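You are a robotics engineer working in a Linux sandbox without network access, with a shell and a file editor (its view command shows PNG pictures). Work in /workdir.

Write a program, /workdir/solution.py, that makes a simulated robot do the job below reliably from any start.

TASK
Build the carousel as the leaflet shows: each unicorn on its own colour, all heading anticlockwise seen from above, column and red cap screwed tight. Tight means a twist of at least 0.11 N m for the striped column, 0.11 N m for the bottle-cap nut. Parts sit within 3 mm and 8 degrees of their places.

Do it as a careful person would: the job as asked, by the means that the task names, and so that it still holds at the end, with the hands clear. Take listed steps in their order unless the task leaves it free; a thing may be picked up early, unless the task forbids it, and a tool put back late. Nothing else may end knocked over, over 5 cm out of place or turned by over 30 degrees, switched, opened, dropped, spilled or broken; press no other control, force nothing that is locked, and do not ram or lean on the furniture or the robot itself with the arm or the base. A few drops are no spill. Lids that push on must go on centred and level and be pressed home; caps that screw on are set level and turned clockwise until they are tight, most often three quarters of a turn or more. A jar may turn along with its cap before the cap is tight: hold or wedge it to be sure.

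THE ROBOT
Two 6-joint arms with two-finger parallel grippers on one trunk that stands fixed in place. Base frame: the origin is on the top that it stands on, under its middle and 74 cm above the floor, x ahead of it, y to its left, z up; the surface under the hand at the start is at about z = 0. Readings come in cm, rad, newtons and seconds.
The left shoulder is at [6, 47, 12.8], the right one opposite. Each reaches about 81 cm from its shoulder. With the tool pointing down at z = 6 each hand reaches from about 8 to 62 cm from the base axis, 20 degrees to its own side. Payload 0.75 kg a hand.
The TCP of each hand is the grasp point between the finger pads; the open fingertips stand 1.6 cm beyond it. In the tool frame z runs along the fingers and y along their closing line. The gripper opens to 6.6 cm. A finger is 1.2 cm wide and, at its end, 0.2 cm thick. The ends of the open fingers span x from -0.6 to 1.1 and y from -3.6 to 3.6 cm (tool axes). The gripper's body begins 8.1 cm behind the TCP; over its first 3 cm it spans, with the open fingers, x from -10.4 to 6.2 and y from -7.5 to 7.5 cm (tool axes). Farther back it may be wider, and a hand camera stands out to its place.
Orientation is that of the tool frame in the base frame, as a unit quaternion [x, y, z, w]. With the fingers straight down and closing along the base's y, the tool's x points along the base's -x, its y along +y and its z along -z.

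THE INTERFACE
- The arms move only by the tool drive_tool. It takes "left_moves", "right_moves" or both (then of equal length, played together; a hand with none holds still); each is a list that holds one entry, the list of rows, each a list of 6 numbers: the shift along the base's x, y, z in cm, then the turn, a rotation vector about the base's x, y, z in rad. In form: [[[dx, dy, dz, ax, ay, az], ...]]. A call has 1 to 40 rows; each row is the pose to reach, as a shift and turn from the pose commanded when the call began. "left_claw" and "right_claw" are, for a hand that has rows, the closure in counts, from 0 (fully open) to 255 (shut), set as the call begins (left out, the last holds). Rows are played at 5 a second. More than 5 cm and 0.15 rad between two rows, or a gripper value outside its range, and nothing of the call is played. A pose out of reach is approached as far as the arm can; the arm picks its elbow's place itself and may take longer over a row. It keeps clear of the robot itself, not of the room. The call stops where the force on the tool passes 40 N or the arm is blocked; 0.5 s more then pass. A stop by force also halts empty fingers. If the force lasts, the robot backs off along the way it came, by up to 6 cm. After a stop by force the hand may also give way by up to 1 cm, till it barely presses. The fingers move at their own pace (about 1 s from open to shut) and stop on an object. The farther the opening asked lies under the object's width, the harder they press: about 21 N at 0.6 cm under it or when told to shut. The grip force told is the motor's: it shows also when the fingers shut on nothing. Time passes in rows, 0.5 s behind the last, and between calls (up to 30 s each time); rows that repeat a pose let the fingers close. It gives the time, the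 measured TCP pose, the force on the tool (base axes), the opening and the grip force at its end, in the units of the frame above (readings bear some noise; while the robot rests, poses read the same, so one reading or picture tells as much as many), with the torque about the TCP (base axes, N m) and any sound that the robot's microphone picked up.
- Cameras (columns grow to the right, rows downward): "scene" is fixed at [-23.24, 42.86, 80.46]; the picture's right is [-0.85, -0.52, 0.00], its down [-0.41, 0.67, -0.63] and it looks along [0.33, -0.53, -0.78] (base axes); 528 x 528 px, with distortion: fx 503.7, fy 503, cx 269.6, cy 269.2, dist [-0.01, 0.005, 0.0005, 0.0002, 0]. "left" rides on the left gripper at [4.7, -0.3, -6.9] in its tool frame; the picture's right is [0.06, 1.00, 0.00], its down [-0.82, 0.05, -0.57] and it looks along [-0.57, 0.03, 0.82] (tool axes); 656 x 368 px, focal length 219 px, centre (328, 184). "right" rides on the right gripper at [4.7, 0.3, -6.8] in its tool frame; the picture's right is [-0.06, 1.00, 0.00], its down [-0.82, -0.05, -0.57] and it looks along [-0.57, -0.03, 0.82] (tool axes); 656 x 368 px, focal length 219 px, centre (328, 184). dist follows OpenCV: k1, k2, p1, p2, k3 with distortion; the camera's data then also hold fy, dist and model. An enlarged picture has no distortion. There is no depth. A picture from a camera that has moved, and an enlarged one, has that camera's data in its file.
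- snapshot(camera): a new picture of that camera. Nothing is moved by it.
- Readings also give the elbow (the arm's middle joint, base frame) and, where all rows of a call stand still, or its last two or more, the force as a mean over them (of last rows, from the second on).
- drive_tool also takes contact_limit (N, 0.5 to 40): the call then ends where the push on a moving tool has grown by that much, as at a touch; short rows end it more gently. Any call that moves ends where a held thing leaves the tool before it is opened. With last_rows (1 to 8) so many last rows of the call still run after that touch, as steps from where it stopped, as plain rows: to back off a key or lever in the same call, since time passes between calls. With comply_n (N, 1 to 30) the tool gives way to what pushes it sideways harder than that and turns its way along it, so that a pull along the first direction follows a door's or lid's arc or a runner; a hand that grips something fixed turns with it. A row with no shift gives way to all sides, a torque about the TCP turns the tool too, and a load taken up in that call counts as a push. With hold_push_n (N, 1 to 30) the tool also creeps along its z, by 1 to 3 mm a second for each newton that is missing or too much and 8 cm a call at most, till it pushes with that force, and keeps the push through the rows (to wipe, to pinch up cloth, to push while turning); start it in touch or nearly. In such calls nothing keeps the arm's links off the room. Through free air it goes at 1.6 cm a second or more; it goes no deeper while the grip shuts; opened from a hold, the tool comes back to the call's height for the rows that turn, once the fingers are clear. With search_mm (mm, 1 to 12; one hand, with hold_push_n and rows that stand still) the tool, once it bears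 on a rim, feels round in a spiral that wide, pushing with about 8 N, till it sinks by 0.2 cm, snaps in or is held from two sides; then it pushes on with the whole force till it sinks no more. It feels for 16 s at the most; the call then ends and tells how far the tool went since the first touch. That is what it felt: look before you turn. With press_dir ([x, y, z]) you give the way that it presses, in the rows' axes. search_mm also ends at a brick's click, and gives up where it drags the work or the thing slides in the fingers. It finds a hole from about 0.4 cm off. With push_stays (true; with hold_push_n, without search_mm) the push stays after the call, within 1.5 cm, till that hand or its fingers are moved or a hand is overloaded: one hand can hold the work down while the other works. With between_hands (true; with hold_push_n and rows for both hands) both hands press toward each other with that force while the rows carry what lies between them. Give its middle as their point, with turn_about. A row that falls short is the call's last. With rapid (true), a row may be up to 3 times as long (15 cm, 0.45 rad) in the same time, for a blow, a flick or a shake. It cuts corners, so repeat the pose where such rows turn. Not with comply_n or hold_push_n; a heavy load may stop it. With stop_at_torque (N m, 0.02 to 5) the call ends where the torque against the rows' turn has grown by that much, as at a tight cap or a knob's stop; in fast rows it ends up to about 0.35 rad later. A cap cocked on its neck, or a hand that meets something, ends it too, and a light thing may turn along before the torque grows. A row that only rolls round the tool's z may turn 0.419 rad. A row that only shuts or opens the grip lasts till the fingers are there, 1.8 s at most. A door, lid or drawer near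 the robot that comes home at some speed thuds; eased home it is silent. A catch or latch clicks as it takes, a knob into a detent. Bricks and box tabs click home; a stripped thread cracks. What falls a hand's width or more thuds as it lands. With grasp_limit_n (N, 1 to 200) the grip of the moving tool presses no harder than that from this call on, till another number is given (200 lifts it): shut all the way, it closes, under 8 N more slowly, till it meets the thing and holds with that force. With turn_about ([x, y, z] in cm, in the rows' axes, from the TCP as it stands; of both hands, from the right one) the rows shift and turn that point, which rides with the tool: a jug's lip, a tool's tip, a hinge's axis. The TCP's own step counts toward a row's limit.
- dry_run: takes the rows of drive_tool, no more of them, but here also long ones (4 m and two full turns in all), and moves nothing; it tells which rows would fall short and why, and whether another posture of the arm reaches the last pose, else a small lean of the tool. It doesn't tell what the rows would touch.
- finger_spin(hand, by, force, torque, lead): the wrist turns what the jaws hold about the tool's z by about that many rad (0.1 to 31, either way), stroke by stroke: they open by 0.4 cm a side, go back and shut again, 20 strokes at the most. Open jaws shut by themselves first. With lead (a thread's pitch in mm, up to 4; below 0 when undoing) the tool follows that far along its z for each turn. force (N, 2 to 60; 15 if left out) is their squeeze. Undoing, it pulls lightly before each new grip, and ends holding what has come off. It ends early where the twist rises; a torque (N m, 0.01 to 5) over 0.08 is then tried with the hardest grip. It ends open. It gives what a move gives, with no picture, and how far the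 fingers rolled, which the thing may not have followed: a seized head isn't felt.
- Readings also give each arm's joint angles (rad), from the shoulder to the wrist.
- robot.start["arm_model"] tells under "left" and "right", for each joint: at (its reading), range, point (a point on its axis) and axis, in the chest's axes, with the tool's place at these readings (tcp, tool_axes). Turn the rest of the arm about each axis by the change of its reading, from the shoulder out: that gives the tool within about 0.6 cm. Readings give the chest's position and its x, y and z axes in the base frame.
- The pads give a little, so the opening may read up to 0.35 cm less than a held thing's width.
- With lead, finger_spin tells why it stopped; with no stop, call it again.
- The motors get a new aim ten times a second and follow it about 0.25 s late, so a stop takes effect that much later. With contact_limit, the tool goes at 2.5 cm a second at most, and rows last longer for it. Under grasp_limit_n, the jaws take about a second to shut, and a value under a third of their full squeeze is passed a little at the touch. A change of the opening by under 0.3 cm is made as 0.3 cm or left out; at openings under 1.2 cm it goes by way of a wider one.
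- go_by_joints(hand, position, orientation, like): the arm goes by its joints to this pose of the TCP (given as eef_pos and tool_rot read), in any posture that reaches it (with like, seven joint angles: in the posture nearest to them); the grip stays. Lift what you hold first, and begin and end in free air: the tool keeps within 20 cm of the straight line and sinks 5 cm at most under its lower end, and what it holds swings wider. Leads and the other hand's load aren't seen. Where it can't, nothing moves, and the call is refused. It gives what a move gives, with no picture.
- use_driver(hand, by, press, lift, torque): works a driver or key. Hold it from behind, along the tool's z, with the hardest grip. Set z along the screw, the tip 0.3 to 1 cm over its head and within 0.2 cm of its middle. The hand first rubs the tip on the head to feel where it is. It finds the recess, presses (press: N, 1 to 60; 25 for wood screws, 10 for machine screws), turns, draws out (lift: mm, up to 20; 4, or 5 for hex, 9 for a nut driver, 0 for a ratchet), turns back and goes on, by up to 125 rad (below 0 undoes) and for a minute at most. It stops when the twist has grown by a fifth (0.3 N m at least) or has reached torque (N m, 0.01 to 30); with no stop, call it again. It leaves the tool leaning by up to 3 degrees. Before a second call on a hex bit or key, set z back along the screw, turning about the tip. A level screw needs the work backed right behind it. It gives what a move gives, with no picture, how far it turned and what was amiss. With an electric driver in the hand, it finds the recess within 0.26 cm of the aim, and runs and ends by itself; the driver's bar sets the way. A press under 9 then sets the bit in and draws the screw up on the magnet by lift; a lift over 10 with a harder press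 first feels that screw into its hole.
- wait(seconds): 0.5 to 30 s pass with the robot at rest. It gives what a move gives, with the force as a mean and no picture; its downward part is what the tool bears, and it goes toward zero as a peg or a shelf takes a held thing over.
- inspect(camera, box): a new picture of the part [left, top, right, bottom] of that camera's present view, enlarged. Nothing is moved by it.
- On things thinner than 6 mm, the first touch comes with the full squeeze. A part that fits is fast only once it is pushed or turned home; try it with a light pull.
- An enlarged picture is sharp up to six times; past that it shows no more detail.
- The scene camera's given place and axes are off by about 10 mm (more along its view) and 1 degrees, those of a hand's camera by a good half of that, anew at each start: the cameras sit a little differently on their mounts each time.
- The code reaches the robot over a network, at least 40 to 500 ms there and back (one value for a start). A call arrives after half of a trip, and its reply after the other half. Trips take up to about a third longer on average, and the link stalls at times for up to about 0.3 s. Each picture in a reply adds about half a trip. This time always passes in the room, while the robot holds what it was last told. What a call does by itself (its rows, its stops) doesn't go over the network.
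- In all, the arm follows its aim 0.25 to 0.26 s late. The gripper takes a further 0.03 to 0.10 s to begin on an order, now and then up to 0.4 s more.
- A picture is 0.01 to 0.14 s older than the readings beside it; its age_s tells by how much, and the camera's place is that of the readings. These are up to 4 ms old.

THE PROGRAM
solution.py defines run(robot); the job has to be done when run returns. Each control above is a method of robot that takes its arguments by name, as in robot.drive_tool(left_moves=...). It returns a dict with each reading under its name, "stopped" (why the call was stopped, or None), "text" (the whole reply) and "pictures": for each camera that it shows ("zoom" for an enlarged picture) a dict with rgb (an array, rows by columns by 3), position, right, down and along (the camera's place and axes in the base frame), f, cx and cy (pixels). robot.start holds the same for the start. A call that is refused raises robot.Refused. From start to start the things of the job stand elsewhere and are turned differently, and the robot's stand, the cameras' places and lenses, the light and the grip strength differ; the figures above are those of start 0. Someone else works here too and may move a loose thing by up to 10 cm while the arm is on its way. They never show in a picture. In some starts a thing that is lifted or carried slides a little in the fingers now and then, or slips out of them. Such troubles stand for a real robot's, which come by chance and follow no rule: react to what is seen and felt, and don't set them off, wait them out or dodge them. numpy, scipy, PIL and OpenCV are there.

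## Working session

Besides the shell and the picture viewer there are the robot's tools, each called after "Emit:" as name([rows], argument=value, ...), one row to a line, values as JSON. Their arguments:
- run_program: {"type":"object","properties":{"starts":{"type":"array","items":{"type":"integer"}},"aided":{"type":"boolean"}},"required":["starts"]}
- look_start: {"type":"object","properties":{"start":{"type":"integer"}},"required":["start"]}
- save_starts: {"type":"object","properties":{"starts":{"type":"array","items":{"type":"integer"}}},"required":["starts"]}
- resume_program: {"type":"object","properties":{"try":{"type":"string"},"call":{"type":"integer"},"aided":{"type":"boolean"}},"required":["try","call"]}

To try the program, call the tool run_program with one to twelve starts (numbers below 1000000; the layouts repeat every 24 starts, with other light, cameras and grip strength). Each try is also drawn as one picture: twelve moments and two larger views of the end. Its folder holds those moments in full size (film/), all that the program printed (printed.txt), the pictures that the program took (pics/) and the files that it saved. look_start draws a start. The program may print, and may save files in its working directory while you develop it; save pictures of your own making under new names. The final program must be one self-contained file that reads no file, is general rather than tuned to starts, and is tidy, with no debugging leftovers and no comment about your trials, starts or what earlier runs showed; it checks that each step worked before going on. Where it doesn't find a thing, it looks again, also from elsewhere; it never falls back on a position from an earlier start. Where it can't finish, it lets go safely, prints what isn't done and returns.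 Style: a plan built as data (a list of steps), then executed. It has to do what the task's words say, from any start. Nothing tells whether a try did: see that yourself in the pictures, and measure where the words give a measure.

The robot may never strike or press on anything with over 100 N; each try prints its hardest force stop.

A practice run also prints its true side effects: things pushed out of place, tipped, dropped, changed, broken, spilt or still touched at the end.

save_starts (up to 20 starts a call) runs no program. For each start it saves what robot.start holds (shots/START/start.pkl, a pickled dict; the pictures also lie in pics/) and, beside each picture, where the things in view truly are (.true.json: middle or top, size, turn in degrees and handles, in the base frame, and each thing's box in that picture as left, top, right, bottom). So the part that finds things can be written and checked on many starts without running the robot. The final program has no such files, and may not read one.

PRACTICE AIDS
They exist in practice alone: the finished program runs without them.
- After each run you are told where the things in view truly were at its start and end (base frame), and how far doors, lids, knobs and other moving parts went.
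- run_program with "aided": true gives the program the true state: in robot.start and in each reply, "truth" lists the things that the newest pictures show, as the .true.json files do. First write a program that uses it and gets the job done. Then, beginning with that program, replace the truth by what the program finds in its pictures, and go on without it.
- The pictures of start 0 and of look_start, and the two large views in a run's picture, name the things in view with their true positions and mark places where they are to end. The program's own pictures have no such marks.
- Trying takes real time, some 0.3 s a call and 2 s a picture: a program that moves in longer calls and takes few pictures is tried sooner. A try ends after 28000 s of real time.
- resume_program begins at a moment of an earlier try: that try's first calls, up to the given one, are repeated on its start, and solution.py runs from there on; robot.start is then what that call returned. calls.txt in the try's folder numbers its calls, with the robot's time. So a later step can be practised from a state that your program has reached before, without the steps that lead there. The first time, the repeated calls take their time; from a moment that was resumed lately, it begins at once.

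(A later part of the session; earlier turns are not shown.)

```bash
cd /workdir/s; cat f_job.py
```

```text
# ---------------------------------------------------------------- taking and placing

TIGHT = .11  # N m
PUSH = .5  # how far the hand leans down while it screws, so that the base does not turn along


class Job(Cell):
    """The moves that build the carousel."""

    def __init__(self, robot):
        super().__init__(robot)
        self.part, self.origin, self.watcher = None, None, None  # the part at hand, where it was taken from, who watches
        self.misses = []  # tool poses at which taking a part has just failed

    def seat(self, part):
        """Where the part belongs."""
        if part in self.unicorns:
            return self.deck.T @ self.deck.slot(part.colour)
        return self.base.T @ pose(part.level * UP)

    def entry(self, part):
        """How far above its seat the part begins to engage."""
        if part in self.unicorns:
            return SLOT_TOP - .4
        return (7.6 if part.level < 7.6 else self.column.level + 12.4) - part.level

    def height(self, part):
        """How far the part is above its seat."""
        return part.place[2] - self.seat(part)[2, 3]

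    def marks(self, part):
        """The parts of the carousel by which the seat of this one is found."""
        if part in self.unicorns:
            return [self.deck]
        return {self.column: [self.base, self.deck], self.canopy: [self.deck, self.column],
                self.cap: [self.canopy, self.column]}.get(part, [self.base])

    # ------------------------------------------------------------ choosing

    def settings(self, arm, part, grip):
        """The part's poses at its seat that the hand can serve with this grip, best first, each after its mark."""
        room, seat, choices = self.gauge(arm, part.width + 1.2, [part], False), self.seat(part), []
        for T in [seat] if part.flat else [seat @ yawed(yaw) for yaw in range(0, 360, 15)]:
            tool = T @ inv(grip)
            q = arm.solve(raised(tool, self.entry(part) + 1.5))
            if q is not None and arm.solve(tool, q) is not None and room(tool) > .2:
                choices.append((arm.ease(q) + min(room(tool), 2), T))
        return sorted(choices, key=lambda choice: -choice[0])

    def choose_grasp(self, arm, part):
        """The best tool pose for taking the part, in the part's frame, after a mark for how good it is."""
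        room, choices, setting = self.gauge(arm, part.width + 1.6, [part], False), [], {}
        for grasp in part.grasps():
            T = part.T @ grasp
            gap = min(room(T), room(raised(T, 3)))
            q = arm.solve(T) if gap > .15 else None
            if q is not None and arm.solve(raised(T, 7), q) is not None:
                kind = tuple(np.round((grasp[:3, :3] if part.flat else grasp[2, :3]).ravel(), 2))
                if kind not in setting:
                    setting[kind] = max([mark for mark, _ in self.settings(arm, part, inv(grasp))], default=-20)
                missed = sum(norm(gap_to(T, miss) / np.repeat([3, .4], 3)) < 1 for miss in self.misses)
                choices.append((2 * min(gap, 1.5) + arm.ease(q) + setting[kind] - (180 - tilt_of(T)) / 60 - missed, grasp))
        return next(((mark, grasp) for mark, grasp in sorted(choices, key=lambda choice: -choice[0])
                     if mark > -9 and arm.clears_itself(part.T @ grasp)), (-9, None))

    def choose(self, parts):
        """The mark, hand, part and grasp with which one of these parts is best brought to its seat."""
        choices = [(mark - 3 * ramp(norm(part.place - arm.shoulder), 35, 65), arm, part, grasp) for arm in self.arms for part in parts
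                   if norm(part.place - arm.shoulder) < 70 for mark, grasp in [self.choose_grasp(arm, part)] if mark > -9]
        return max(choices, key=lambda choice: choice[0], default=(-9, None, None, None))

    # ------------------------------------------------------------ seeing closely

    def refit(self, arm, part, reach=.7):
        """Looks at a part that should be near where it is believed to be."""
        view = self.look(arm, part.frame(reach + .5))
        starts = [shifted(part.T, reach * way) for way in (0 * UP, .6 * UP, -.6 * UP, *ring(4) * .8)]
        fit = best_fit([view], self.outline([part], part.T), starts, (.8 * reach, part.slack), reach, .7)
        if fit.share < .4 or fit.support < 12:
            raise Trouble(f'the {part.name} is not where it was')
        part.T = fit.T

    def fit_load(self, arm, views):
        """Finds the load's pose in views that are given in the tool frame. It may have slipped between the pads."""
        part, pad = arm.load, pose((.35, 0, 1))
        part.T, grip = arm.tool @ arm.grip, part.squared(arm.grip) if part.flat else arm.grip
        starts = [pad @ pose(turn=(0, angle, 0)) @ inv(pad) @ grip for angle in np.radians([0, -8, 8, -18, 18, -30, 30])]
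        starts += [shifted(grip, way) for way in ((-.7, 0, 0), (.7, 0, 0), (0, 0, .7), (0, 0, -.7), (0, 0, 1.4))]
        starts[1:1] = [grip @ yawed(turn) for turn in (-7, 7, -15, 15, -25, 25) if part is self.deck]
        fit = best_fit(views, self.outline([part], part.T), starts, part.play, .6, .6)
        if fit.share < .35:
            raise Trouble(f'the {part.name} is not in the hand as it should be')
        arm.grip = fit.T
        part.T = arm.tool @ arm.grip

    def check_load(self, arm):
        """Sees with the hand's own camera how a round load sits in the fingers."""
        if not arm.load.flat:
            self.fit_load(arm, [self.look(arm, arm.load.frame(1)).moved(inv(arm.tool))])

    def watch(self, arm, points, mark, across, elevations):
        """Puts a hand where its camera sees these points and the mark, looking as nearly along the line across as it can."""
        middle, choices, scene = points.mean(0), [], moved(mark.T, mark.skin)
        for yaw in arm.heading(middle) + np.arange(-105, 106, 15):
            for elevation in elevations:
                for distance in (19, 23, 27):
                    poses = [arm.aimed(middle, yaw, elevation, distance, off) for off in (15, 30, 42)]
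                    eye = moved(poses[0], arm.lens.T[:3, 3])
                    hidden = np.any([part.hides(moved(inv(part.T), points), moved(inv(part.T), eye), .12)
                                     for part in self.known()], axis=0).mean()
                    merit = min(abs(bearing(yaw) @ across), .9) - 3 * hidden - distance / 50 - abs(elevation - elevations[0]) / 100
                    choices += [(merit - k / 20 + arm.lens.sees(arm.lens.project(moved(inv(T), scene))).mean(), T)
                                for k, T in enumerate(poses)]
        for T in self.free(arm, (T for _, T in sorted(choices, key=lambda choice: -choice[0])), 3):
            return self.travel(arm, T, opening=OPEN)
        raise Trouble(f'the {arm.side} hand finds no place to watch from')

    def watch_load(self, arm, across):
        """Puts the other hand where it sees the place at which the load goes on."""
        part = arm.load
        below = np.outer([-5.5, -5] if part.broad else [-1.6, -1, -.5, 0], UP)
        self.watch(self.other(arm), moved(raised(self.seat(part), self.entry(part) + 1.5), below), self.marks(part)[0],
                   across, (22, 14, 30))

    def register(self, view, parts, at):
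        """The move that takes these parts of the carousel to where the view shows them, or None."""
        slack = (.5, (.012, .012, .03 if self.deck in parts else .001))
        starts = [shifted(at, view.T[:3, :3] @ way) for way in (0 * UP, *ring(4) * .7)]
        fit = best_fit([view], self.outline(parts, at), starts, slack, .7, .66)
        return fit.T @ inv(at) if fit.share > .5 and fit.support > 20 else None

    def measure(self, arm):
        """Sees from two sides how the held part stands to its seat. A broad one blocks its own hand's view."""
        part, marks, watcher, views = arm.load, self.marks(arm.load), self.other(arm), []
        for n, seer in enumerate((watcher if part.broad else arm, watcher)):
            if n and part.broad:
                self.watch_load(arm, unit(np.cross(UP, part.place - moved(watcher.tool, watcher.lens.T[:3, 3]))))
            view = self.look(seer, np.r_[marks[0].frame(.3), part.frame(.5)])
            move = self.register(view, marks, raised(self.seat(part), self.entry(part)))
            if move is None and seer is watcher:
                raise Trouble('the carousel is not where it was')
            if move is not None and seer is arm:
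                self.put(self.base, move @ self.base.T)
                move = pose()
            if move is not None:
                views.append(view.moved(inv(move @ arm.tool)))
        self.fit_load(arm, views)

    def check_seat(self, watcher, part, height=0.):
        """Sees that a part that was let go sits at its seat, or that much above it."""
        marks = self.marks(part)
        points = [moved(each.T, each.skin[::len(each.skin) // 12]) for each in [part] + marks[:part is self.canopy]]
        self.watch(watcher, np.concatenate(points), marks[0], part.T[:3, 1], (25, 35, 15))
        view = self.look(watcher, np.r_[marks[0].frame(.5), part.frame(.5)])
        move = self.register(view, marks, part.T)
        if move is None:
            raise Trouble('the carousel is not where it was')
        self.put(self.base, move @ self.base.T)
        seat = part.T = raised(self.seat(part), height) @ yawed(0 if part.flat else yaw_of(inv(self.base.T) @ part.T))
        slack = (.07, .07, .5), (.05, .05, part.slack[2] / 5)
        fit = best_fit([view], self.outline([part], seat), [raised(seat, z) for z in (0, .4, .9, 1.5)], slack, .4, .65)
        miss = gap_to(seat, fit.T)
        if fit.share < .45 or abs(miss[2]) > .22 or norm(miss[3:5]) > .12:
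            part.T = fit.T
            if fit.share < .45 or not part.thread:
                self.built.remove(part)
            raise Trouble(f'the {part.name} does not sit in its place')

    # ------------------------------------------------------------ moves

    def close(self, arm, part):
        """Shuts the fingers on the part."""
        arm.set_opening(0)
        if not arm.holds(part):
            raise Trouble(f'the fingers missed the {part.name}')
        arm.load, arm.grip, part.held = part, part.squared(inv(arm.tool) @ part.T), True
        part.T = arm.tool @ arm.grip

    def take(self, arm, part, grasp):
        """Brings the fingers round the part, looking at it on the way, and shuts them."""
        self.rest(self.other(arm))
        self.misses.append(part.T @ grasp)
        top = part.clearance(grasp)
        lookouts = [raised(part.T @ grasp @ pose((0, aside, 0)), top + more) for more in (2, 5, .5) for aside in part.asides]
        self.travel(arm, next(self.free(arm, lookouts, 1), lookouts[-1]), opening=OPEN)
        self.refit(arm, part)
        arm.slide(raised(part.T @ grasp, top + .5), 1.5, opening=part.width + 1.6)
        arm.settle(raised(part.T @ grasp, 2), .25)
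        self.refit(arm, part, .4)
        arm.settle(part.T @ grasp, .15)
        self.close(arm, part)
        self.misses.clear()

    def pick(self, arm, part, grasp):
        """Takes the part and draws it straight up out of whatever it stands in."""
        self.take(arm, part, grasp)
        self.origin = part.T
        arm.play(arm.way_to(raised(arm.tool, 2), pace=.5) + arm.way_to(raised(arm.tool, 5), pace=1.2)[2:])
        self.check_load(arm)

    def let_go(self, arm):
        part, arm.load = arm.load, None
        part.held = False
        arm.set_opening(part.width + 1.6)

    def release(self, arm):
        """Lets go and draws the fingers clear of the part."""
        above = moved(arm.load.T, arm.load.skin)[:, 2].max() - arm.tool[2, 3] + TIP
        self.let_go(arm)
        self.rise(arm, np.clip(above, 2.5, 3.5))

    def rise(self, arm, height):
        """Goes straight up, as far as the arm reaches."""
        paths = (arm.straight(arm.q, raised(arm.tool, share * height), 1.2) for share in (1, .6, .3))
        arm.play(next(filter(None, paths), [arm.q]))

    def bring(self, arm):
        """Carries the load over its seat, and the other hand to where it can watch. Gives the load's turn there."""
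        part, watcher = arm.load, self.other(arm)
        self.rest(watcher)
        settings = self.settings(arm, part, arm.grip)
        if not settings:
            raise Trouble(f'the {arm.side} hand cannot bring the {part.name} to its place')
        turn, hover = inv(self.seat(part)) @ settings[0][1], raised(settings[0][1], self.entry(part) + 1.5)
        self.travel(arm, hover @ inv(arm.grip))
        self.check_load(arm)
        arm.settle(raised(hover, -.5) @ inv(arm.grip), .4)
        self.watch_load(arm, bearing(watcher.heading(part.place) + 45) if part.broad else arm.tool[:3, 1])
        return turn

    def line_up(self, arm, turn):
        """Brings the load close and straight above its seat."""
        part = arm.load
        for _ in range(5):
            self.measure(arm)
            goal = raised(self.seat(part) @ turn, self.entry(part) + .6)
            miss = gap_to(part.T, goal)
            arm.settle(goal @ inv(arm.grip), .13)
            if norm(miss[:2]) < .3 and norm(miss[3:5]) < .035 and abs(miss[2]) < .6:
                return
        raise Trouble(f'the {part.name} cannot be lined up')

    def press_to(self, arm, seat, height, enough):
        """Tells whether the load has got down far enough, after a push to that height if it had not."""
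        if self.height(arm.load) > enough - .15:
            arm.slide(raised(seat, height) @ inv(arm.grip), .4)
        return self.height(arm.load) < enough

    def insert(self, arm, turn):
        """Lowers the load onto its stud or into its slot. If it lands on the rim, it is lifted and lined up anew."""
        part = arm.load
        entry = self.entry(part)
        for _ in range(5):
            self.line_up(arm, turn)
            seat = self.seat(part) @ turn
            arm.play(arm.way_to(*(seat @ pose((0, y, entry + z)) @ inv(arm.grip) for y, z in part.feel), pace=.24))
            if self.press_to(arm, seat, entry + part.feel[-1][1] - .4, entry - part.bite):
                if part.thread or part.flat or self.press_to(arm, seat, -.1, .3) or self.press_to(arm, seat, -.4, .6):
                    return
            arm.slide(raised(seat, entry + 1) @ inv(arm.grip), .5)
        raise Trouble(f'the {part.name} does not go on')

    def deck_marks(self, waiting):
        """How well one of the waiting unicorns could be served, for each turn of the deck."""
        deck, marks = self.deck.T, {}
        for angle in range(-90, 91, 15):
            self.put(self.deck, deck @ yawed(angle))
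            marks[angle] = self.choose(waiting)[0] - abs(angle) / 150
        self.put(self.deck, deck)
        return marks

    def best_turn(self, arm, hold, marks):
        """The best turn that a hand holding a unicorn at this tool pose can give the deck: mark, angle and path."""
        room, deck, best = self.gauge(arm, 2, [self.deck, *self.unicorns], False), self.deck.T, (-99, 0, [])
        for way in (-1, 1):
            q, path = None, []
            for angle in way * np.arange(0, 95, 5):
                T = deck @ yawed(angle) @ inv(deck) @ hold
                q = arm.solve(T, q)
                if q is None or room(T) < .4 or arm.solve(raised(T, 4), q) is None:
                    break
                path.append(q)
                if angle in marks:
                    best = max(best, (marks[angle] + arm.ease(q) / 3, angle, list(path)), key=lambda choice: choice[0])
        return best

    def turn_deck(self, arm, marks):
        """Turns the deck by the unicorn in the hand, so that the slot of one that is waiting gets easy to serve."""
        self.rest(self.other(arm))
        _, angle, path = self.best_turn(arm, raised(arm.tool, .4 - self.height(arm.load)), marks)
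        if angle:
            arm.play(path)
            self.put(self.deck, self.deck.T @ yawed(angle))

    def make_way(self, waiting, least):
        """Gets the mark for serving one of these parts above the least, if setting a part aside or turning the deck does."""
        for other in self.known(*self.built, *self.unicorns, *self.fixtures, *waiting):
            was, other.T = other.T, None
            (mark, _, freed, _), other.T = self.choose(waiting), was
            _, arm, _, grasp = self.choose([other]) if mark > least else (0, None, None, None)
            if arm is not None:
                spots = [T @ yawed(yaw) for T in self.bare_spot(arm, other, freed) for yaw in range(0, 360, 45)]
                room = self.gauge(arm, other.width + 1.6, [other], False)
                for T in spots:
                    if room(T @ grasp) > 1.5 and arm.solve(T @ grasp) is not None:
                        self.pick(arm, other, grasp)
                        self.origin = raised(T, -.1)
                        return self.set_down(arm)
        marks = self.deck_marks(waiting) if waiting[0].flat else {}
        choices = [(self.best_turn(arm, part.T @ grasp, marks)[0], arm, part, grasp) for part in self.built if part.flat and marks
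                   for arm in self.arms for grasp in part.grasps() if self.gauge(arm, 2, [part], False)(part.T @ grasp) > .4]
        mark, arm, part, grasp = max(choices, key=lambda choice: choice[0], default=(-9, None, None, None))
        if mark > least:
            self.take(arm, part, grasp)
            self.turn_deck(arm, marks)
            self.release(arm)
            part.T = self.seat(part)
            self.rest(arm)
            self.locate(arm)

    def regrip(self, arm, part):
        """Takes a part that sits on its thread anew, with the wrist turned back."""
        self.let_go(arm)
        arm.wind_back()
        self.refit(arm, part, .8)
        part.T = pose(moved(part.T, part.hold[2] * UP) - part.hold[2] * UP)
        arm.settle(part.T @ part.grasp(yaw_of(arm.tool @ hand_pose((0, 0, 0), 0))), .17)
        self.close(arm, part)
        T = part.T
        self.put(self.base, yawed(yaw_of(self.base.T), part.place * [1, 1, 0]))
        part.T = T

    def take_to_screw(self, part):
        """Takes a part that sits on its thread from straight above, with the hand that reaches best."""
        choices = [(arm.ease(q * [1, 1, 1, 1, 1, 0]) - arm.clockwise * q[5] / 10, arm, grasp) for arm in self.arms
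                   for grasp in map(part.grasp, range(0, 360, 10))
                   for q in [arm.solve(raised(part.T @ grasp, part.clearance(grasp) + .5))] if q is not None and abs(q[5]) < ROLL]
        if not choices:
            raise Trouble(f'no hand can turn the {part.name}')
        _, arm, grasp = max(choices, key=lambda choice: choice[0])
        self.take(arm, part, grasp)
        return arm

    def set_down(self, arm):
        """Puts the load back where it was taken from."""
        part = arm.load
        self.travel(arm, raised(self.origin, 3) @ inv(arm.grip))
        arm.settle(raised(self.origin, 2) @ inv(arm.grip))
        arm.slide(self.origin @ inv(arm.grip), .3)
        self.release(arm)
        part.T = self.origin

    # ------------------------------------------------------------ steps

    def holder(self):
        return next((arm for arm in self.arms if arm.load), None)

    def put_on(self, parts):
        """Takes the best placed of these parts to its seat, or goes on with that."""
        if self.part not in self.built:
            waiting, arm = [part for part in parts if part not in self.built], self.holder()
            if arm is None:
                choice = self.choose(waiting)
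                if choice[0] < 0:
                    self.make_way(waiting, choice[0] + 1.5)
                    choice = self.choose(waiting)
                _, arm, self.part, grasp = choice
                if arm is None:
                    self.part = waiting[0]
                    raise Trouble(f'no hand can get at the {self.part.name}')
                self.pick(arm, self.part, grasp)
            turn = self.bring(arm)
            self.insert(arm, turn)
            self.built.append(self.part)
            if len(waiting) > 1:
                self.turn_deck(arm, self.deck_marks([part for part in waiting if part is not self.part]))
            if self.part is not self.column:
                self.release(arm)
                self.part.T = raised(self.seat(self.part) @ turn, self.part.thread)
                self.rest(arm)
            self.watcher = self.other(arm)
        if not self.holder():
            self.check_seat(self.watcher, self.part, self.part.thread)

    def screw(self, parts):
        """Screws a part down, stroke by stroke, and tightens it."""
        part = self.part = parts[0]
        if part not in self.built:
            self.put_on(parts)
        arm = self.holder() or self.take_to_screw(part)
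        self.rest(self.other(arm))
        for stroke in range(16):
            push = min(PUSH + .1 * max(stroke - 4, 0), 1)
            seated = arm.spin(part.place * [1, 1, 0], push)
            self.regrip(arm, part)
            if seated and arm.wring(part.place * [1, 1, 0], push, TIGHT + .09) > TIGHT + .07:
                self.release(arm)
                self.rest(arm)
                part.T = self.seat(part)
                self.locate(self.other(arm))
                return self.check_seat(self.other(arm), part)
        raise Trouble(f'the {part.name} does not get tight')

    def clear_up(self, _):
        for arm in self.arms:
            self.rest(arm)

    def get_clear(self):
        """Frees both hands and takes them to rest. A part that is carried stays in the hand."""
        for arm in self.arms:
            arm.anchor()
            if arm.load and (arm.load in self.built or not arm.holds(arm.load)):
                self.let_go(arm)
            elif not arm.load and arm.opening < 3.2:
                arm.set_opening(arm.opening + 1.6)
            if self.gauge(arm, arm.opening)(arm.tool) < 2.5:
                self.rise(arm, 6)
        for arm in sorted(self.arms, key=lambda arm: -arm.tool[2, 3] if not arm.load else 0):
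            self.rest(arm)

    def recover(self):
        """After a mishap: gets clear, and looks where the carousel and the part at hand are now."""
        self.get_clear()
        if self.part is not None:
            free = [arm for arm in self.arms if not arm.load]
            arm = min(free, key=lambda arm: norm(self.part.place - arm.shoulder))
            self.locate(arm)
            if self.part not in self.built and not self.holder():
                self.find_again(arm, self.part)

    def give_up(self):
        """Lets go of everything without a drop."""
        try:
            self.get_clear()
            if self.holder():
                self.set_down(self.holder())
                self.get_clear()
        except Trouble as trouble:
            print(f'The hands could not be cleared: {trouble}.')
```

```bash
cd /workdir/s; cat g_plan.py dev.py; cat ../w/lb.py ../w/vv.py ../w/tr.py; cat /tmp/ed.py
```

```text
# ---------------------------------------------------------------- the plan

UNICORNS = [f'{colour} unicorn' for colour in COLOURS]
ATTEMPTS = 5

# What is to be done, the step that does it, and the parts that it is about.
PLAN = [('finding the base', Job.calibrate, []),
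        ('finding the parts', Job.survey, ['deck', 'canopy', 'column', *UNICORNS, 'cap', 'spacer']),
        ('spacer on the stud', Job.put_on, ['spacer']),
        ('deck on the spacer', Job.put_on, ['deck']),
        ('column on the stud', Job.put_on, ['column']),
        ('column screwed tight', Job.screw, ['column']),
        *[(f'{nth} unicorn on its colour', Job.put_on, UNICORNS) for nth in ('first', 'second', 'third', 'fourth', 'fifth')],
        ('canopy on the column', Job.put_on, ['canopy']),
        ('cap on the stud', Job.put_on, ['cap']),
        ('cap screwed tight', Job.screw, ['cap']),
        ('hands clear', Job.clear_up, [])]


def carry_out(job, step, names):
    """Does one step, again after each mishap. Tells whether it worked."""
    job.part = None
    for attempt in range(ATTEMPTS):
        try:
            if attempt:
                job.recover()
            step(job, [part for part in job.parts if part.name in names])
            return True
        except Trouble as trouble:
            print(f'Trouble: {trouble}.')
    return False


def run(robot):
    job = Job(robot)
    for n, (_, step, names) in enumerate(PLAN):
        if not carry_out(job, step, names):
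            job.give_up()
            print('Not done:', '; '.join(goal for goal, _, _ in PLAN[n:]))
            return
    print('The carousel is built.')


# ================================================================ development only
import pickle, time, traceback, sys, base64, zlib
SHOTS, CELL, FITS, CALLS, STATES, STEP = [], [], [], [0], {}, [0]
LOG = open('log.txt', 'w')
def log(*a):
    print(f'{now():.0f} c{CALLS[0]}', *a, file=LOG, flush=True)
def now():
    return CELL[0].arms[0].readings['time'] if CELL else 0
def r2(x, n=2):
    return np.round(np.asarray(x, float), n).tolist()
def show(T):
    return 'None' if T is None else f'{r2(T[:3,3])} yaw {yaw_of(T):.1f} tilt {r2(np.degrees(T[:2,2]),1)}'
def showgap(g):
    return f'{r2(g[:3])} {r2(np.degrees(g[3:]),1)}'
def force(a):
    return f"F {r2(a.reading('wrist_force'), 1)} M {r2(a.reading('wrist_torque'))} open {a.opening}"
_look = Cell.look
def _look2(self, arm, at=None):
    v = _look(self, arm, at)
    SHOTS.append(dict(rgb=v.image.clip(0, 255).astype(np.uint8), f=v.focal, c=v.centre, T=v.T, lens=arm.lens.T, q=v.q, side=arm.side, opening=arm.opening,
                      covered=np.packbits(v.covered), tag=sys._getframe(1).f_code.co_name, truth=arm.readings.get('truth'), time=arm.readings['time'],
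                      flaws=arm.flaws.copy(), tool=arm.tool, parts={p.name: p.T for p in self.parts}, held=[p.name for p in self.parts if p.held],
                      built=[p.name for p in self.built], call=CALLS[0]))
    v.n = len(SHOTS) - 1
    return v
Cell.look = _look2
_init = Cell.__init__
def _init2(self, robot):
    _init(self, robot); CELL[:] = [self]
Cell.__init__ = _init2
def save(robot):
    pickle.dump(dict(shots=SHOTS, prof=PROF['log'], states=STATES, start={k: v for k, v in robot.start.items() if k != 'pictures'}), open('shots.pkl', 'wb'))
def trace(cls, name, after=None):
    inner = getattr(cls, name)
    def outer(self, *a, **k):
        try:
            r = inner(self, *a, **k)
        except Trouble as t:
            log(name, 'FAILED', t, lastfits())
            raise
        text = after(self, r, *a, **k) if after else ''
        if text is not None:
            log(name, text)
        return r
    setattr(cls, name, outer)
_fit = Fit.__init__
def _fit2(self, views, outline, guess, *a, **k):
    _fit(self, views, outline, guess, *a, **k)
    FITS.append((self.merit, f'[#{",".join(str(getattr(v, "n", "")) for v in views)} sh {self.share:.2f} sup {self.support:.0f} d {showgap(gap_to(guess, self.T))}]'))
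Fit.__init__ = _fit2
def lastfits():
    r = f'{len(FITS)}x' + max(FITS)[1] if FITS else ''; FITS.clear()
    return r
TN = {'spacer': 'spacer', 'cap': 'nut', 'deck': 'carousel deck', 'canopy': 'striped canopy', 'column': 'column', 'base': 'carousel base'}
def truly(part):
    name = TN.get(part.name) or part.colour + ' carousel'
    for s in SHOTS[:-3:-1]:
        for x in s['truth'] or []:
            if name in x['name']:
                return f"TRUE {x['centre']} {x['yaw']} {x.get('tilt')}"
    return ''
trace(Job, 'refit', lambda s, r, arm, part, *a: f'{part.name} {lastfits()}')
trace(Job, 'register', lambda s, r, *a: f'{r is not None} {lastfits()}')
trace(Job, 'measure', lambda s, r, arm: f'{lastfits()} off {showgap(gap_to(s.seat(arm.load), arm.load.T))}')
trace(Job, 'take', lambda s, r, arm, part, g: f'{arm.side} {part.name} grip {r2(arm.grip[:3, 3])} {r2(arm.grip[:3, 2])} {force(arm)}')
trace(Job, 'watch', lambda s, r, arm, *a: f'{r2(arm.tool[:3, 3], 1)} {r2(arm.tool[:3, 2])}')
trace(Job, 'check_load', lambda s, r, arm: None if arm.load.flat else f'{lastfits()} part {show(arm.load.T)} {truly(arm.load)}')
trace(Job, 'insert', lambda s, r, arm, *a: f'{showgap(gap_to(s.seat(arm.load), arm.load.T))} {force(arm)}')
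trace(Job, 'press_to', lambda s, r, arm, seat, h, e: f'{r} to {h:.2f} at {s.height(arm.load):.2f} {force(arm)}')
trace(Job, 'line_up', lambda s, r, arm, *a: '')
trace(Arm, 'wring', lambda s, r, *a: r2(r))
trace(Arm, 'spin', lambda s, r, *a: f'{r} {r2(s.q[5])} push {a[1]:.2f}')
_relax = Arm.relax
def _relax2(self):
    log('relax', force(self), r2(self.tool[:3, 3]))
    _relax(self)
Arm.relax = _relax2
trace(Arm, 'find_mount', lambda s, r: f'{r:.2f} {r2(s.lens.T[:3, 3])} {lastfits()[:0]}')
trace(Cell, 'find_base', lambda s, r, v: f'{lastfits()}')
trace(Cell, 'adjust', lambda s, r, v: f'{r2(r, 1)}' if len(v) % 4 == 0 else None)
trace(Cell, 'search', lambda s, r, views, part, *a: f'{part.name} {len(views)} {r2(r[:2])} {show(r[2])} {lastfits()[:0]}' if part.T is not None or r[0] > .25 else None)
trace(Job, 'choose', lambda s, r, parts: None if sys._getframe(2).f_code.co_name in ('deck_marks', 'make_way') else f'{r[0]:.1f} {r[1] and r[1].side} {r[2] and r[2].name}')
trace(Job, 'turn_deck', lambda s, r, arm, *a: f'deck {show(s.deck.T)} {force(arm)}')
trace(Job, 'regrip', lambda s, r, arm, part: f'{show(part.T)} {truly(part)}')
trace(Job, 'check_seat', lambda s, r, arm, part, *a: f'{part.name} {lastfits()} {show(part.T)} {truly(part)} base {truly(s.base)}')
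trace(Job, 'make_way')
trace(Arm, 'clears_itself', lambda s, r, T: None if r or sys._getframe(5).f_code.co_name != 'put_on' and 0 else f'NO {r2(T[:3, 3], 1)} {r2(T[:3, 2])}')
trace(Job, 'set_down', lambda s, r, arm: show(s.origin))
trace(Cell, 'travel', lambda *a, **k: None)
_settle = Arm.settle
def _settle2(self, T, *a, **k):
    n = CALLS[0]
    try:
        return _settle(self, T, *a, **k)
    finally:
        log(f'settle n{CALLS[0] - n} {showgap(gap_to(T, self.tool))}' + (f' q {r2(self.q)}' if CALLS[0] - n > 3 else ''))
Arm.settle = _settle2
PROF = dict(cpu=time.process_time(), log=[])
_call = Arm.call
def _call2(self, control, **k):
    CALLS[0] += 1
    w, t, cpu = time.time(), self.readings['time'], time.process_time() - PROF['cpu']
    try:
        r = _call(self, control, **k)
    except Trouble as trouble:
        CALLS[0] -= 1
        log('REFUSED', control, trouble)
        raise
    PROF['cpu'] = time.process_time()
    stack = [f.name for f in traceback.extract_stack()[1:-1]]
    PROF['log'].append((control, time.time() - w, self.readings['time'] - t, cpu, stack))
    if r.get('stopped') or 'thud' in r.get('text', '') or 'crack' in r.get('text', ''):
        log('STOPPED', self.side, [s for s in stack if s not in ('outer', '_settle2')][-5:], r.get('stopped'), force(self), [l for l in r['text'].split('\n') if 'thud' in l or 'crack' in l])
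    return r
Arm.call = _call2
def mark(c, label, recover=False):
    name = lambda p: p and p.name
    own = {k: (('part', v.name) if isinstance(v, Part) else ('arm', v.side) if isinstance(v, Arm) else ('plain', v))
           for k, v in vars(c).items() if k not in BASIC}
    STATES[CALLS[0]] = pickle.loads(pickle.dumps(dict(parts={p.name: p.T for p in c.parts}, built=[p.name for p in c.built], step=STEP[0], recover=recover, own=own,
                arms=[dict(flaws=a.flaws, lens=a.lens.T, focal=a.lens.focal, tint=a.tint, load=name(a.load), grip=a.grip, aim=a.aim, trim=a.trim) for a in c.arms])))
    log(f'== {label}')
BASIC = 'arms base deck canopy column unicorns cap spacer parts fixtures built'.split()
_carry = carry_out
def carry_out(job, step, names):
    mark(job, PLAN[STEP[0]][0])
    r = _carry(job, step, names)
    STEP[0] += 1
    return r
_recover = Job.recover
def _recover2(self, *a):
    mark(self, 'recover', True)
    return _recover(self, *a)
Job.recover = _recover2
_print = print
def print(*a, **k):
    if 'file' not in k:
        log('PRINT', *a)
        a = (f'{now():.0f} c{CALLS[0]} s{STEP[0]}',) + a
    _print(*a, **k)
def resumed(robot):
    """a job with the state that RES holds"""
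    start, st, n = pickle.loads(base64.b64decode(RES))
    class R:
        def __getattr__(s, k): return getattr(robot, k)
    r = R(); r.__dict__['start'] = dict(start, **{k: v for k, v in robot.start.items() if k not in ('pictures', 'arm_model')})
    r.start['pictures'] = {h: dict(rgb=np.zeros((368, 656, 3), np.uint8), f=219, cx=328, cy=184, position=[0, 0, 0], right=[1, 0, 0], down=[0, 1, 0], along=[0, 0, 1]) for h in ('left', 'right')}
    c = Job(r); by = {p.name: p for p in c.parts}
    for k, T in st['parts'].items(): by[k].T = T
    c.built = [by[k] for k in st['built']]
    for a, d in zip(c.arms, st['arms']):
        a.flaws, a.lens.T, a.tint, a.load, a.grip = d['flaws'], d['lens'], d['tint'], d['load'] and by[d['load']], d['grip']
        a.lens.focal, a.aim, a.trim = d['focal'], d['aim'], d['trim']
        if a.load: a.load.held = True
    for k, (kind, v) in st.get('own', {}).items():
        setattr(c, k, by[v] if kind == 'part' else c.arms[v == 'right'] if kind == 'arm' else v)
    CALLS[0], STEP[0] = n, st.get('step', 0)
    return c, r, st
_run = run
def run(robot):
    w = time.time()
    try:
        if 'RES' in globals():
            c, robot, st = resumed(robot)
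            if 'experiment' in globals():
                experiment(c)
            else:
                if st.get('recover'):
                    part = c.part
                    try:
                        c.recover()
                        PLAN[STEP[0]][1](c, [p for p in c.parts if p.name in PLAN[STEP[0]][2]])
                        STEP[0] += 1
                    except Trouble as t:
                        print('Trouble', t); return
                while STEP[0] < min(len(PLAN), globals().get('UNTIL', 99)) and carry_out(c, *PLAN[STEP[0]][1:]):
                    pass
        else:
            _run(robot)
    except Exception:
        log(traceback.format_exc())
        print(traceback.format_exc()[-300:])
    finally:
        save(robot)
        print(f'wall {time.time() - w:.0f}')
import os,sys,pickle,glob
os.chdir('/workdir/w')
for f in sorted(glob.glob('/workdir/s/[a-z]_*.py')): exec(compile(open(f).read(),f,'exec'))
from ld import load,sheet
def r2(x,n=2): return np.round(np.asarray(x,float),n).tolist()
def show(T): return f'{r2(T[:3,3])} yaw {yaw_of(T):.1f} tilt {r2(np.degrees(T[:2,2]),1)}'
def view_of(s):
    if 'position' in s: return View(s)
    v=View.__new__(View); v.image=s['rgb'].astype(np.float32); v.focal=s['f']; v.centre=s['c']; v.T=s['T']; v.maps={}
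    v.covered=np.unpackbits(s['covered'])[:v.image[...,0].size].reshape(v.image.shape[:2]); v.q=s.get('q'); return v
def truth(L,name):
    if isinstance(L,dict): L=L['start']['truth']
    return [x for x in L if name in x['name']][0]
def draw(view,outline,T,k=1,mask=False,reach=3):
    im=view.image.copy()
    if mask: im[view.covered>0]=im[view.covered>0]*.6+[0,0,80]
    im=cv2.resize(im.clip(0,255).astype(np.uint8),None,fx=k,fy=k,interpolation=cv2.INTER_CUBIC)
    if outline is None: return im
    E=outline(view.eye(T))
    dot=lambda u,c,r:cv2.circle(im,tuple(np.round(((u+.5)*k-.5)*16).astype(int)),r,c,-1,cv2.LINE_AA,4)
    for e in E:
        for u in view.project(moved(T,e.X[e.shown])):
            if np.abs(u).max()<5000: dot(u,(255,0,0),14)
    for u in find_edges(view,E,T,reach)[0][1]: dot(u,(0,255,0),10)
    return im
class Stub:
    def __init__(s,D,k=0):
        s.start=dict(D['start'],pictures=pickle.load(open(f'/workdir/shots/{k}/start.pkl','rb'))['pictures'])
def cell_of(D):
    c=Cell(Stub(D))
    for a in c.arms:
        sh=[s for s in D['shots'] if s['side']==a.side]
        if sh: a.lens.T=sh[-1]['lens']; a.flaws=sh[-1]['flaws']
    return c
def load2(d): return pickle.load(open(f'/workdir/runs/{d}/shots2.pkl','rb'))
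TN={'spacer':'spacer','cap':'nut','deck':'carousel deck','canopy':'striped canopy','column':'column','base':'carousel base'}
def true_pose(D,part):
    t=truth(D,TN.get(part.name) or part.colour+' carousel'); c=np.array(t['centre']); h=t['size'][2]
    return yawed(t['yaw']-90*(part.name=='deck'),c-[0,0,h/2]),t
def job_of(D,s=None):
    c=Job(Stub(D)); s=s or D['shots'][-1]
    for p in c.parts: p.T=s["parts"][p.name]; p.held=p.name in s.get('held',[])
    c.built=[part_of(c,n) for n in s.get('built',['base'])]
    return c
def part_of(c,name): return [p for p in c.parts if p.name.startswith(name)][0]
def overlay(D,i,names,mask=True,k=1,reach=.6):
    """fits each named part alone and draws it"""
    s=D['shots'][i]; c=job_of(D,s); v=view_of(s); E=[]; txt=str(i)
    for n in names:
        p=part_of(c,n); o=c.outline([p],p.T); f=Fit([v],o,p.T,(.5,p.slack),reach); txt+=f' {n} {f.share:.2f} {f.support:.0f}'
        E+=[e.moved(f.T) for e in o(v.eye(f.T))]
    return draw(v,lambda e:E,pose(),k,mask),txt
exec(open('/workdir/w/lb.py').read())
# vv.py scale cols run/idx[:names] ...
ims=[]; L=[]; DD={}
for a in sys.argv[3:]:
    r,_,a=a.partition('/'); i,_,n=a.partition(':')
    if r not in DD: DD[r]=load(os.path.basename(sorted(glob.glob(f'/workdir/runs/{r}' if '_' in r else f'/workdir/runs/*_start{r}'))[-1]))
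    D=DD[r]
    if n: im,t=overlay(D,int(i),n.split(','),mask=False)
    else: im,t=D['shots'][int(i)]['rgb'],i
    ims.append(im); L.append(r+'/'+t)
sheet(ims,'a.png',int(sys.argv[2]),float(sys.argv[1]),L)
exec(open('/workdir/w/lb.py').read())
# tr.py run i0 i1 names
D=load(sys.argv[1])
for i in range(int(sys.argv[2]),int(sys.argv[3])+1):
    s=D['shots'][i]; out=f"{i} {s['tag']} {s['side'][0]} t{s['time']:.0f}"
    for n in sys.argv[4:]:
        t=[x for x in s['truth'] or [] if (TN.get(n) or n+' carousel') in x['name']]
        T=[v for k,v in s['parts'].items() if k.startswith(n)][0]
        if t: out+=f" | {n} {t[0]['centre']} y{t[0]['yaw']} t{t[0]['tilt']} est {r2(moved(T,[0,0,t[0]['size'][2]/2]),1)} y{yaw_of(T):.0f}"
    print(out)
def sub(f, a, b, n=1):
    f='/workdir/s/'+f; s=open(f).read(); assert s.count(a)>=1, (f,a); assert n!=1 or s.count(a)==1, (f,a,s.count(a)); open(f,'w').write(s.replace(a,b))
def swap(f, start, end, new):
    f='/workdir/s/'+f; s=open(f).read(); assert s.count(start)==1, (f,start,s.count(start)); i=s.index(start); j=s.index(end,i+len(start)); open(f,'w').write(s[:i]+new+s[j:])
```

```bash
cd /workdir/runs; for s in 26 33 38; do echo "=== $s"; awk '/== column screwed/,/== first/' 047_start$s/log.txt | grep -E "relax|spin|wring|regrip|check_seat|STOP" | cut -c1-170; awk '/== cap screwed/,/== hands/' 047_start$s/log.txt | grep -E "relax|spin|wring|regrip|check_seat|STOP"| cut -c1-170; done | grep -v STOPPED
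```

```text
=== 26
314 c144 relax F [5.0, -18.3, 16.2] M [0.09, 0.03, 0.09] open 2.34 [19.58, 0.05, 14.09]
315 c145 spin False -2.8 push 0.50
324 c150 regrip [19.69, -0.25, 6.99] yaw -0.0 tilt [-0.1, 0.0] TRUE [19.3, 0.0, 13.2] -67.0 0
337 c153 relax F [1.0, -1.5, 10.6] M [-0.21, 0.04, 0.07] open 2.34 [19.59, 0.02, 13.98]
338 c154 spin False -2.79 push 0.50
347 c159 regrip [19.73, -0.32, 6.88] yaw -0.0 tilt [0.1, -0.0] TRUE [19.3, -0.1, 13.1] -26.0 0
358 c162 relax F [4.2, -13.0, 17.9] M [0.36, -0.03, 0.06] open 2.37 [19.72, -0.13, 13.62]
359 c163 spin False -2.79 push 0.50
368 c168 regrip [19.75, -0.32, 6.75] yaw -0.0 tilt [0.1, -0.0] TRUE [19.4, -0.1, 12.9] 15.0 0
379 c171 relax F [5.4, -11.6, 17.7] M [0.28, 0.25, 0.09] open 2.31 [19.83, -0.19, 13.72]
380 c172 spin False -2.78 push 0.50
389 c177 regrip [19.88, -0.43, 6.64] yaw -0.0 tilt [-0.2, 0.0] TRUE [19.5, -0.2, 12.8] 55.0 0
400 c180 relax F [4.4, -12.7, 18.1] M [0.4, 0.21, 0.24] open 2.34 [19.95, -0.36, 13.56]
401 c181 spin False -2.78 push 0.50
410 c186 regrip [19.86, -0.49, 6.53] yaw -0.0 tilt [-0.0, 0.0] TRUE [19.5, -0.2, 12.7] 96.0 0
413 c189 relax F [-2.1, 5.6, -0.9] M [-0.27, -0.14, 0.1] open 2.34 [19.89, -0.33, 13.51]
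414 c190 spin True 2.7 push 0.60
420 c195 regrip [19.9, -0.48, 6.52] yaw -0.0 tilt [0.1, -0.0] TRUE [19.5, -0.2, 12.7] 95.0 0
426 c200 relax F [0.8, -4.9, 14.2] M [0.16, -0.05, 0.25] open 2.34 [19.9, -0.32, 13.52]
427 c201 wring 0.2
444 c209 check_seat column 1x[#51 sh 0.92 sup 132 d [-0.01, 0.0, 0.12] [1.0, 0.0, 0.0]] [19.92, -0.35, 6.44] yaw -2.6 tilt [-0.2, -0.2] TRUE [19.5, -0.2, 12.7] 88.0 0 bas
955 c467 relax F [-6.2, -25.2, -16.0] M [0.32, -0.16, 0.03] open 2.89 [19.9, -0.48, 21.41]
956 c468 spin False 2.8 push 0.50
966 c473 regrip [20.05, -0.29, 18.55] yaw -0.0 tilt [0.0, -0.0] TRUE [19.5, -0.6, 19.1] 23.0 0
977 c476 relax F [4.3, 15.0, 4.9] M [-0.32, 0.05, 0.02] open 2.94 [20.07, -0.77, 20.36]
978 c477 spin False 2.79 push 0.50
989 c483 regrip [20.29, -0.67, 18.49] yaw -0.0 tilt [0.1, -0.1] TRUE [19.7, -0.9, 19.0] 63.0 0
1001 c486 relax F [4.0, 7.4, 1.4] M [0.43, -0.33, 0.06] open 2.86 [20.57, -1.0, 20.74]
1002 c487 spin False 2.79 push 0.50
1011 c492 regrip [20.75, -0.4, 18.49] yaw -0.0 tilt [0.1, -0.1] TRUE [20.2, -0.6, 19.0] 108.0 0
1021 c495 relax F [8.7, 22.9, 10.6] M [-0.3, 0.18, 0.05] open 2.91 [21.04, -0.68, 20.56]
1022 c496 spin False 2.79 push 0.50
1031 c501 regrip [21.45, 0.0, 18.46] yaw -0.0 tilt [-0.2, 0.1] TRUE [20.9, -0.2, 18.9] 145.0 0
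1042 c504 relax F [1.6, 4.7, -0.6] M [0.42, -0.22, 0.08] open 2.94 [21.51, -0.18, 20.47]
1043 c505 spin False 2.79 push 0.50
1052 c510 regrip [21.59, 0.18, 18.29] yaw -0.0 tilt [-0.1, 0.1] TRUE [21.0, 0.0, 18.8] -175.0 0
1064 c513 relax F [-0.1, 3.6, 0.7] M [0.44, -0.23, 0.05] open 2.86 [21.53, 0.07, 20.46]
1065 c514 spin False 2.79 push 0.60
1074 c519 regrip [21.69, 0.71, 18.29] yaw -0.0 tilt [-0.0, 0.0] TRUE [21.0, 0.5, 18.7] -130.0 0
1077 c522 relax F [-6.1, -20.7, -13.3] M [0.35, -0.16, 0.0] open 2.94 [21.44, 0.35, 20.31]
1078 c523 spin True -2.52 push 0.70
1090 c530 regrip [21.5, 0.41, 18.28] yaw -0.0 tilt [-0.0, 0.0] TRUE [21.0, 0.2, 18.7] -144.0 0
1116 c554 relax F [3.8, 11.4, 6.0] M [-0.67, 0.05, 0.01] open 2.86 [21.17, 0.29, 20.43]
1118 c555 wring 0.06
1126 c558 relax F [-1.3, -4.2, -5.1] M [0.1, 0.08, 0.04] open 2.86 [22.2, 0.07, 20.33]
1127 c559 spin True 1.63 push 0.80
1136 c564 regrip [22.3, 0.12, 18.23] yaw -0.0 tilt [-0.2, 0.1] TRUE [21.7, 0.0, 18.7] -37.0 0
1144 c571 relax F [3.7, 9.0, 3.0] M [-0.19, 0.09, 0.38] open 2.94 [22.09, -0.18, 20.06]
1145 c572 wring 0.21
=== 33
336 c148 relax F [-2.7, 8.3, 2.9] M [-0.32, 0.01, 0.06] open 2.35 [19.65, -2.94, 14.06]
338 c149 spin False -2.8 push 0.50
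349 c155 regrip [19.66, -3.22, 6.99] yaw -0.0 tilt [0.1, -0.0] TRUE [19.6, -3.3, 13.2] -56.0 0
360 c158 relax F [4.6, -16.4, 17.4] M [0.41, 0.08, 0.05] open 2.33 [19.78, -3.09, 13.71]
361 c159 spin False -2.79 push 0.50
370 c164 regrip [19.8, -3.33, 6.86] yaw -0.0 tilt [0.0, -0.0] TRUE [19.7, -3.4, 13.1] -17.0 0
381 c167 relax F [3.6, -11.4, 16.8] M [0.37, 0.06, 0.06] open 2.33 [19.87, -3.15, 13.67]
382 c168 spin False -2.79 push 0.50
391 c173 regrip [19.93, -3.42, 6.77] yaw -0.0 tilt [-0.1, 0.0] TRUE [19.8, -3.4, 13.0] 24.0 0
404 c176 relax F [4.4, -12.4, 17.3] M [0.4, -0.03, -0.01] open 2.35 [19.99, -3.29, 13.73]
405 c177 spin False -2.79 push 0.50
414 c182 regrip [19.95, -3.44, 6.63] yaw -0.0 tilt [0.0, -0.0] TRUE [19.9, -3.5, 12.8] 67.0 0
425 c185 relax F [6.3, -18.8, 17.7] M [0.36, 0.08, 0.05] open 2.35 [20.07, -3.22, 13.29]
426 c186 spin False -2.79 push 0.50
435 c191 regrip [20.18, -3.56, 6.53] yaw -0.0 tilt [-0.0, 0.0] TRUE [20.1, -3.6, 12.7] 108.0 0
438 c194 relax F [0.4, -0.4, 0.3] M [-0.04, -0.04, 0.03] open 2.35 [20.19, -3.25, 13.42]
439 c195 spin True 2.51 push 0.60
446 c200 regrip [20.15, -3.46, 6.53] yaw -0.0 tilt [0.0, -0.0] TRUE [20.0, -3.5, 12.7] 93.0 0
450 c204 relax F [1.7, -4.9, 13.5] M [0.39, 0.04, 0.23] open 2.33 [20.16, -3.25, 13.42]
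451 c205 wring 0.21
467 c213 check_seat column 1x[#53 sh 0.90 sup 128 d [0.0, -0.02, 0.1] [1.1, 0.0, -0.0]] [20.06, -3.32, 6.41] yaw -3.8 tilt [0.1, -0.1] TRUE [20.0, -3.5, 12.7] 90.0 0 base
948 c419 relax F [-4.6, -14.1, -8.9] M [0.2, -0.1, 0.0] open 2.88 [19.94, -3.57, 20.89]
949 c420 spin False 2.81 push 0.50
961 c426 regrip [20.1, -3.19, 18.57] yaw -0.0 tilt [0.2, -0.2] TRUE [19.9, -3.8, 19.0] -161.0 0
971 c429 relax F [7.5, 19.8, 9.8] M [-0.03, 0.2, 0.0] open 2.93 [20.35, -3.67, 20.76]
972 c430 spin False 2.8 push 0.50
981 c435 regrip [20.78, -3.0, 18.58] yaw -0.0 tilt [-0.0, 0.0] TRUE [20.5, -3.6, 19.0] -123.0 0
992 c438 relax F [4.9, 14.6, 4.9] M [0.18, -0.08, 0.04] open 2.93 [20.94, -3.28, 20.59]
994 c439 spin False 2.79 push 0.50
1002 c444 regrip [21.38, -2.54, 18.53] yaw -0.0 tilt [-0.1, 0.1] TRUE [21.1, -3.2, 18.9] -85.0 0
1013 c447 relax F [7.7, 17.1, 6.1] M [0.19, 0.0, 0.05] open 2.86 [21.46, -2.71, 20.72]
1014 c448 spin False 2.79 push 0.50
1023 c453 regrip [21.63, -1.98, 18.45] yaw -0.0 tilt [0.1, -0.1] TRUE [21.3, -2.6, 18.9] -44.0 0
1034 c456 relax F [6.2, 16.4, 5.2] M [0.23, 0.02, 0.06] open 2.93 [21.74, -2.11, 20.56]
1035 c457 spin False 2.79 push 0.50
1044 c462 regrip [21.99, -1.56, 18.35] yaw -0.0 tilt [-0.1, 0.1] TRUE [21.8, -2.2, 18.8] -4.0 0
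1057 c466 relax F [-1.2, -2.8, 0.0] M [0.3, -0.12, -0.02] open 2.86 [22.28, -1.68, 20.21]
1058 c467 spin True 1.95 push 0.60
1067 c472 regrip [22.54, -1.48, 18.32] yaw -0.0 tilt [-0.1, 0.1] TRUE [22.3, -2.1, 18.7] 91.0 0
1072 c477 relax F [6.0, 15.6, 7.4] M [-0.38, 0.11, 0.39] open 2.86 [22.28, -1.85, 20.24]
1073 c478 wring 0.39
=== 38
354 c138 relax F [6.4, -19.3, 1.9] M [0.01, 0.18, 0.06] open 2.35 [20.85, -4.85, 14.03]
356 c139 spin False -2.79 push 0.50
367 c144 regrip [20.83, -5.04, 7.04] yaw -0.0 tilt [0.0, -0.0] TRUE [19.8, -4.5, 13.2] -65.0 0
378 c147 relax F [6.5, -27.5, 5.9] M [0.26, 0.2, 0.09] open 2.36 [20.64, -4.72, 13.88]
380 c148 spin False -2.79 push 0.50
393 c154 regrip [20.68, -5.01, 7.0] yaw -0.0 tilt [-0.0, 0.0] TRUE [19.6, -4.5, 13.2] -23.0 0
406 c157 relax F [7.0, -29.0, 6.4] M [0.18, 0.18, 0.06] open 2.36 [20.46, -4.82, 14.03]
407 c158 spin False -2.79 push 0.50
418 c163 regrip [20.51, -5.1, 6.96] yaw -0.0 tilt [0.2, -0.0] TRUE [19.5, -4.5, 13.1] 17.0 0
430 c166 relax F [7.3, -28.4, 6.3] M [0.23, 0.06, 0.08] open 2.36 [20.67, -4.95, 14.06]
432 c167 spin False -2.79 push 0.50
442 c172 regrip [20.67, -5.24, 6.93] yaw -0.0 tilt [-0.3, 0.0] TRUE [19.6, -4.6, 13.1] 57.0 0
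455 c175 relax F [5.0, -27.9, 7.7] M [0.24, 0.23, 0.06] open 2.35 [20.4, -5.18, 13.83]
457 c176 spin False -2.79 push 0.50
473 c183 regrip [20.39, -5.37, 6.87] yaw -0.0 tilt [0.1, -0.0] TRUE [19.4, -4.8, 13.0] 96.0 0
486 c186 relax F [6.5, -26.4, 8.5] M [0.32, 0.04, 0.08] open 2.35 [20.12, -5.13, 14.03]
487 c187 spin False -2.79 push 0.60
498 c192 regrip [20.15, -5.39, 6.83] yaw -0.0 tilt [-0.2, 0.0] TRUE [19.1, -4.8, 13.0] 138.0 0
510 c195 relax F [6.5, -24.9, 5.3] M [-0.12, 0.18, 0.07] open 2.36 [19.97, -5.23, 13.91]
512 c196 spin False -2.79 push 0.70
528 c203 regrip [20.05, -5.47, 6.78] yaw -0.0 tilt [-0.1, 0.0] TRUE [19.0, -4.9, 13.0] -180.0 0
540 c206 relax F [6.8, -26.0, 8.5] M [0.26, 0.01, 0.07] open 2.36 [20.19, -5.41, 13.96]
542 c207 spin False -2.8 push 0.80
553 c212 regrip [20.11, -5.63, 6.74] yaw -0.0 tilt [0.2, -0.0] TRUE [19.1, -5.0, 12.9] -138.0 0
567 c215 relax F [5.4, -23.2, 10.4] M [0.34, 0.06, 0.09] open 2.36 [20.19, -5.31, 13.76]
568 c216 spin False -2.8 push 0.90
579 c221 regrip [20.15, -5.53, 6.63] yaw -0.0 tilt [0.1, -0.0] TRUE [19.1, -5.0, 12.8] -98.0 0
591 c224 relax F [5.9, -28.9, 9.3] M [0.28, 0.06, 0.3] open 2.36 [20.02, -5.47, 13.2]
593 c225 spin False -2.78 push 1.00
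604 c230 regrip [20.02, -5.74, 6.54] yaw -0.0 tilt [-0.2, 0.0] TRUE [19.0, -5.2, 12.7] -60.0 0
608 c233 relax F [5.1, -23.2, 9.1] M [0.4, 0.21, 0.01] open 2.35 [20.0, -5.55, 13.54]
609 c234 spin True 2.74 push 1.00
617 c239 regrip [19.99, -5.75, 6.53] yaw -0.0 tilt [-0.2, 0.0] TRUE [19.0, -5.2, 12.7] -60.0 0
622 c242 relax F [5.6, -23.8, 10.2] M [0.21, 0.26, 0.31] open 2.36 [20.0, -5.51, 13.96]
623 c243 wring 0.22
641 c251 check_seat column 1x[#55 sh 0.83 sup 116 d [-0.02, 0.01, 0.11] [1.0, -0.7, 0.0]] [19.92, -5.45, 6.45] yaw 175.3 tilt [-0.1, 0.1] TRUE [19.0, -5.1, 12.7] -61.0 0 
1206 c458 relax F [-5.4, -20.0, -8.2] M [0.36, -0.18, 0.04] open 2.87 [19.81, -5.9, 20.59]
1207 c459 spin False 2.81 push 0.50
1224 c466 regrip [19.77, -5.6, 18.51] yaw -0.0 tilt [-0.0, 0.0] TRUE [18.6, -5.6, 19.0] 168.0 0
1236 c469 relax F [0.5, 5.6, 10.9] M [0.05, -0.14, 0.05] open 2.91 [19.63, -5.85, 20.08]
1237 c470 spin False 2.79 push 0.50
1254 c477 regrip [19.79, -5.61, 18.46] yaw -0.0 tilt [0.0, -0.0] TRUE [18.6, -5.6, 18.9] -155.0 0
1266 c480 relax F [-1.5, -4.3, 5.7] M [0.48, -0.21, 0.05] open 2.96 [19.62, -5.82, 20.26]
1267 c481 spin False 2.79 push 0.50
1287 c489 regrip [19.76, -5.55, 18.33] yaw -0.0 tilt [0.0, -0.0] TRUE [18.6, -5.6, 18.8] -113.0 0
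1297 c492 relax F [1.3, 2.0, -0.1] M [-0.02, 0.07, -0.04] open 2.87 [19.62, -5.54, 20.0]
1298 c493 spin True 0.51 push 0.50
1308 c498 regrip [19.74, -5.38, 18.26] yaw -0.0 tilt [0.1, -0.1] TRUE [18.6, -5.4, 18.7] 60.0 0
1342 c522 relax F [-1.8, -10.5, 3.6] M [0.27, 0.05, 0.1] open 2.87 [19.59, -5.52, 20.07]
1344 c523 wring 0.08
1354 c526 relax F [2.0, 7.6, 3.8] M [-0.36, 0.11, 0.0] open 2.87 [19.64, -5.45, 19.93]
1356 c527 spin True 0.24 push 0.50
1365 c532 regrip [19.82, -5.22, 18.28] yaw -0.0 tilt [0.0, -0.0] TRUE [18.7, -5.2, 18.7] -101.0 0
1370 c535 relax F [3.5, 6.9, 12.8] M [-0.41, 0.2, 0.26] open 2.96 [19.7, -5.42, 19.93]
1371 c536 wring 0.23
```

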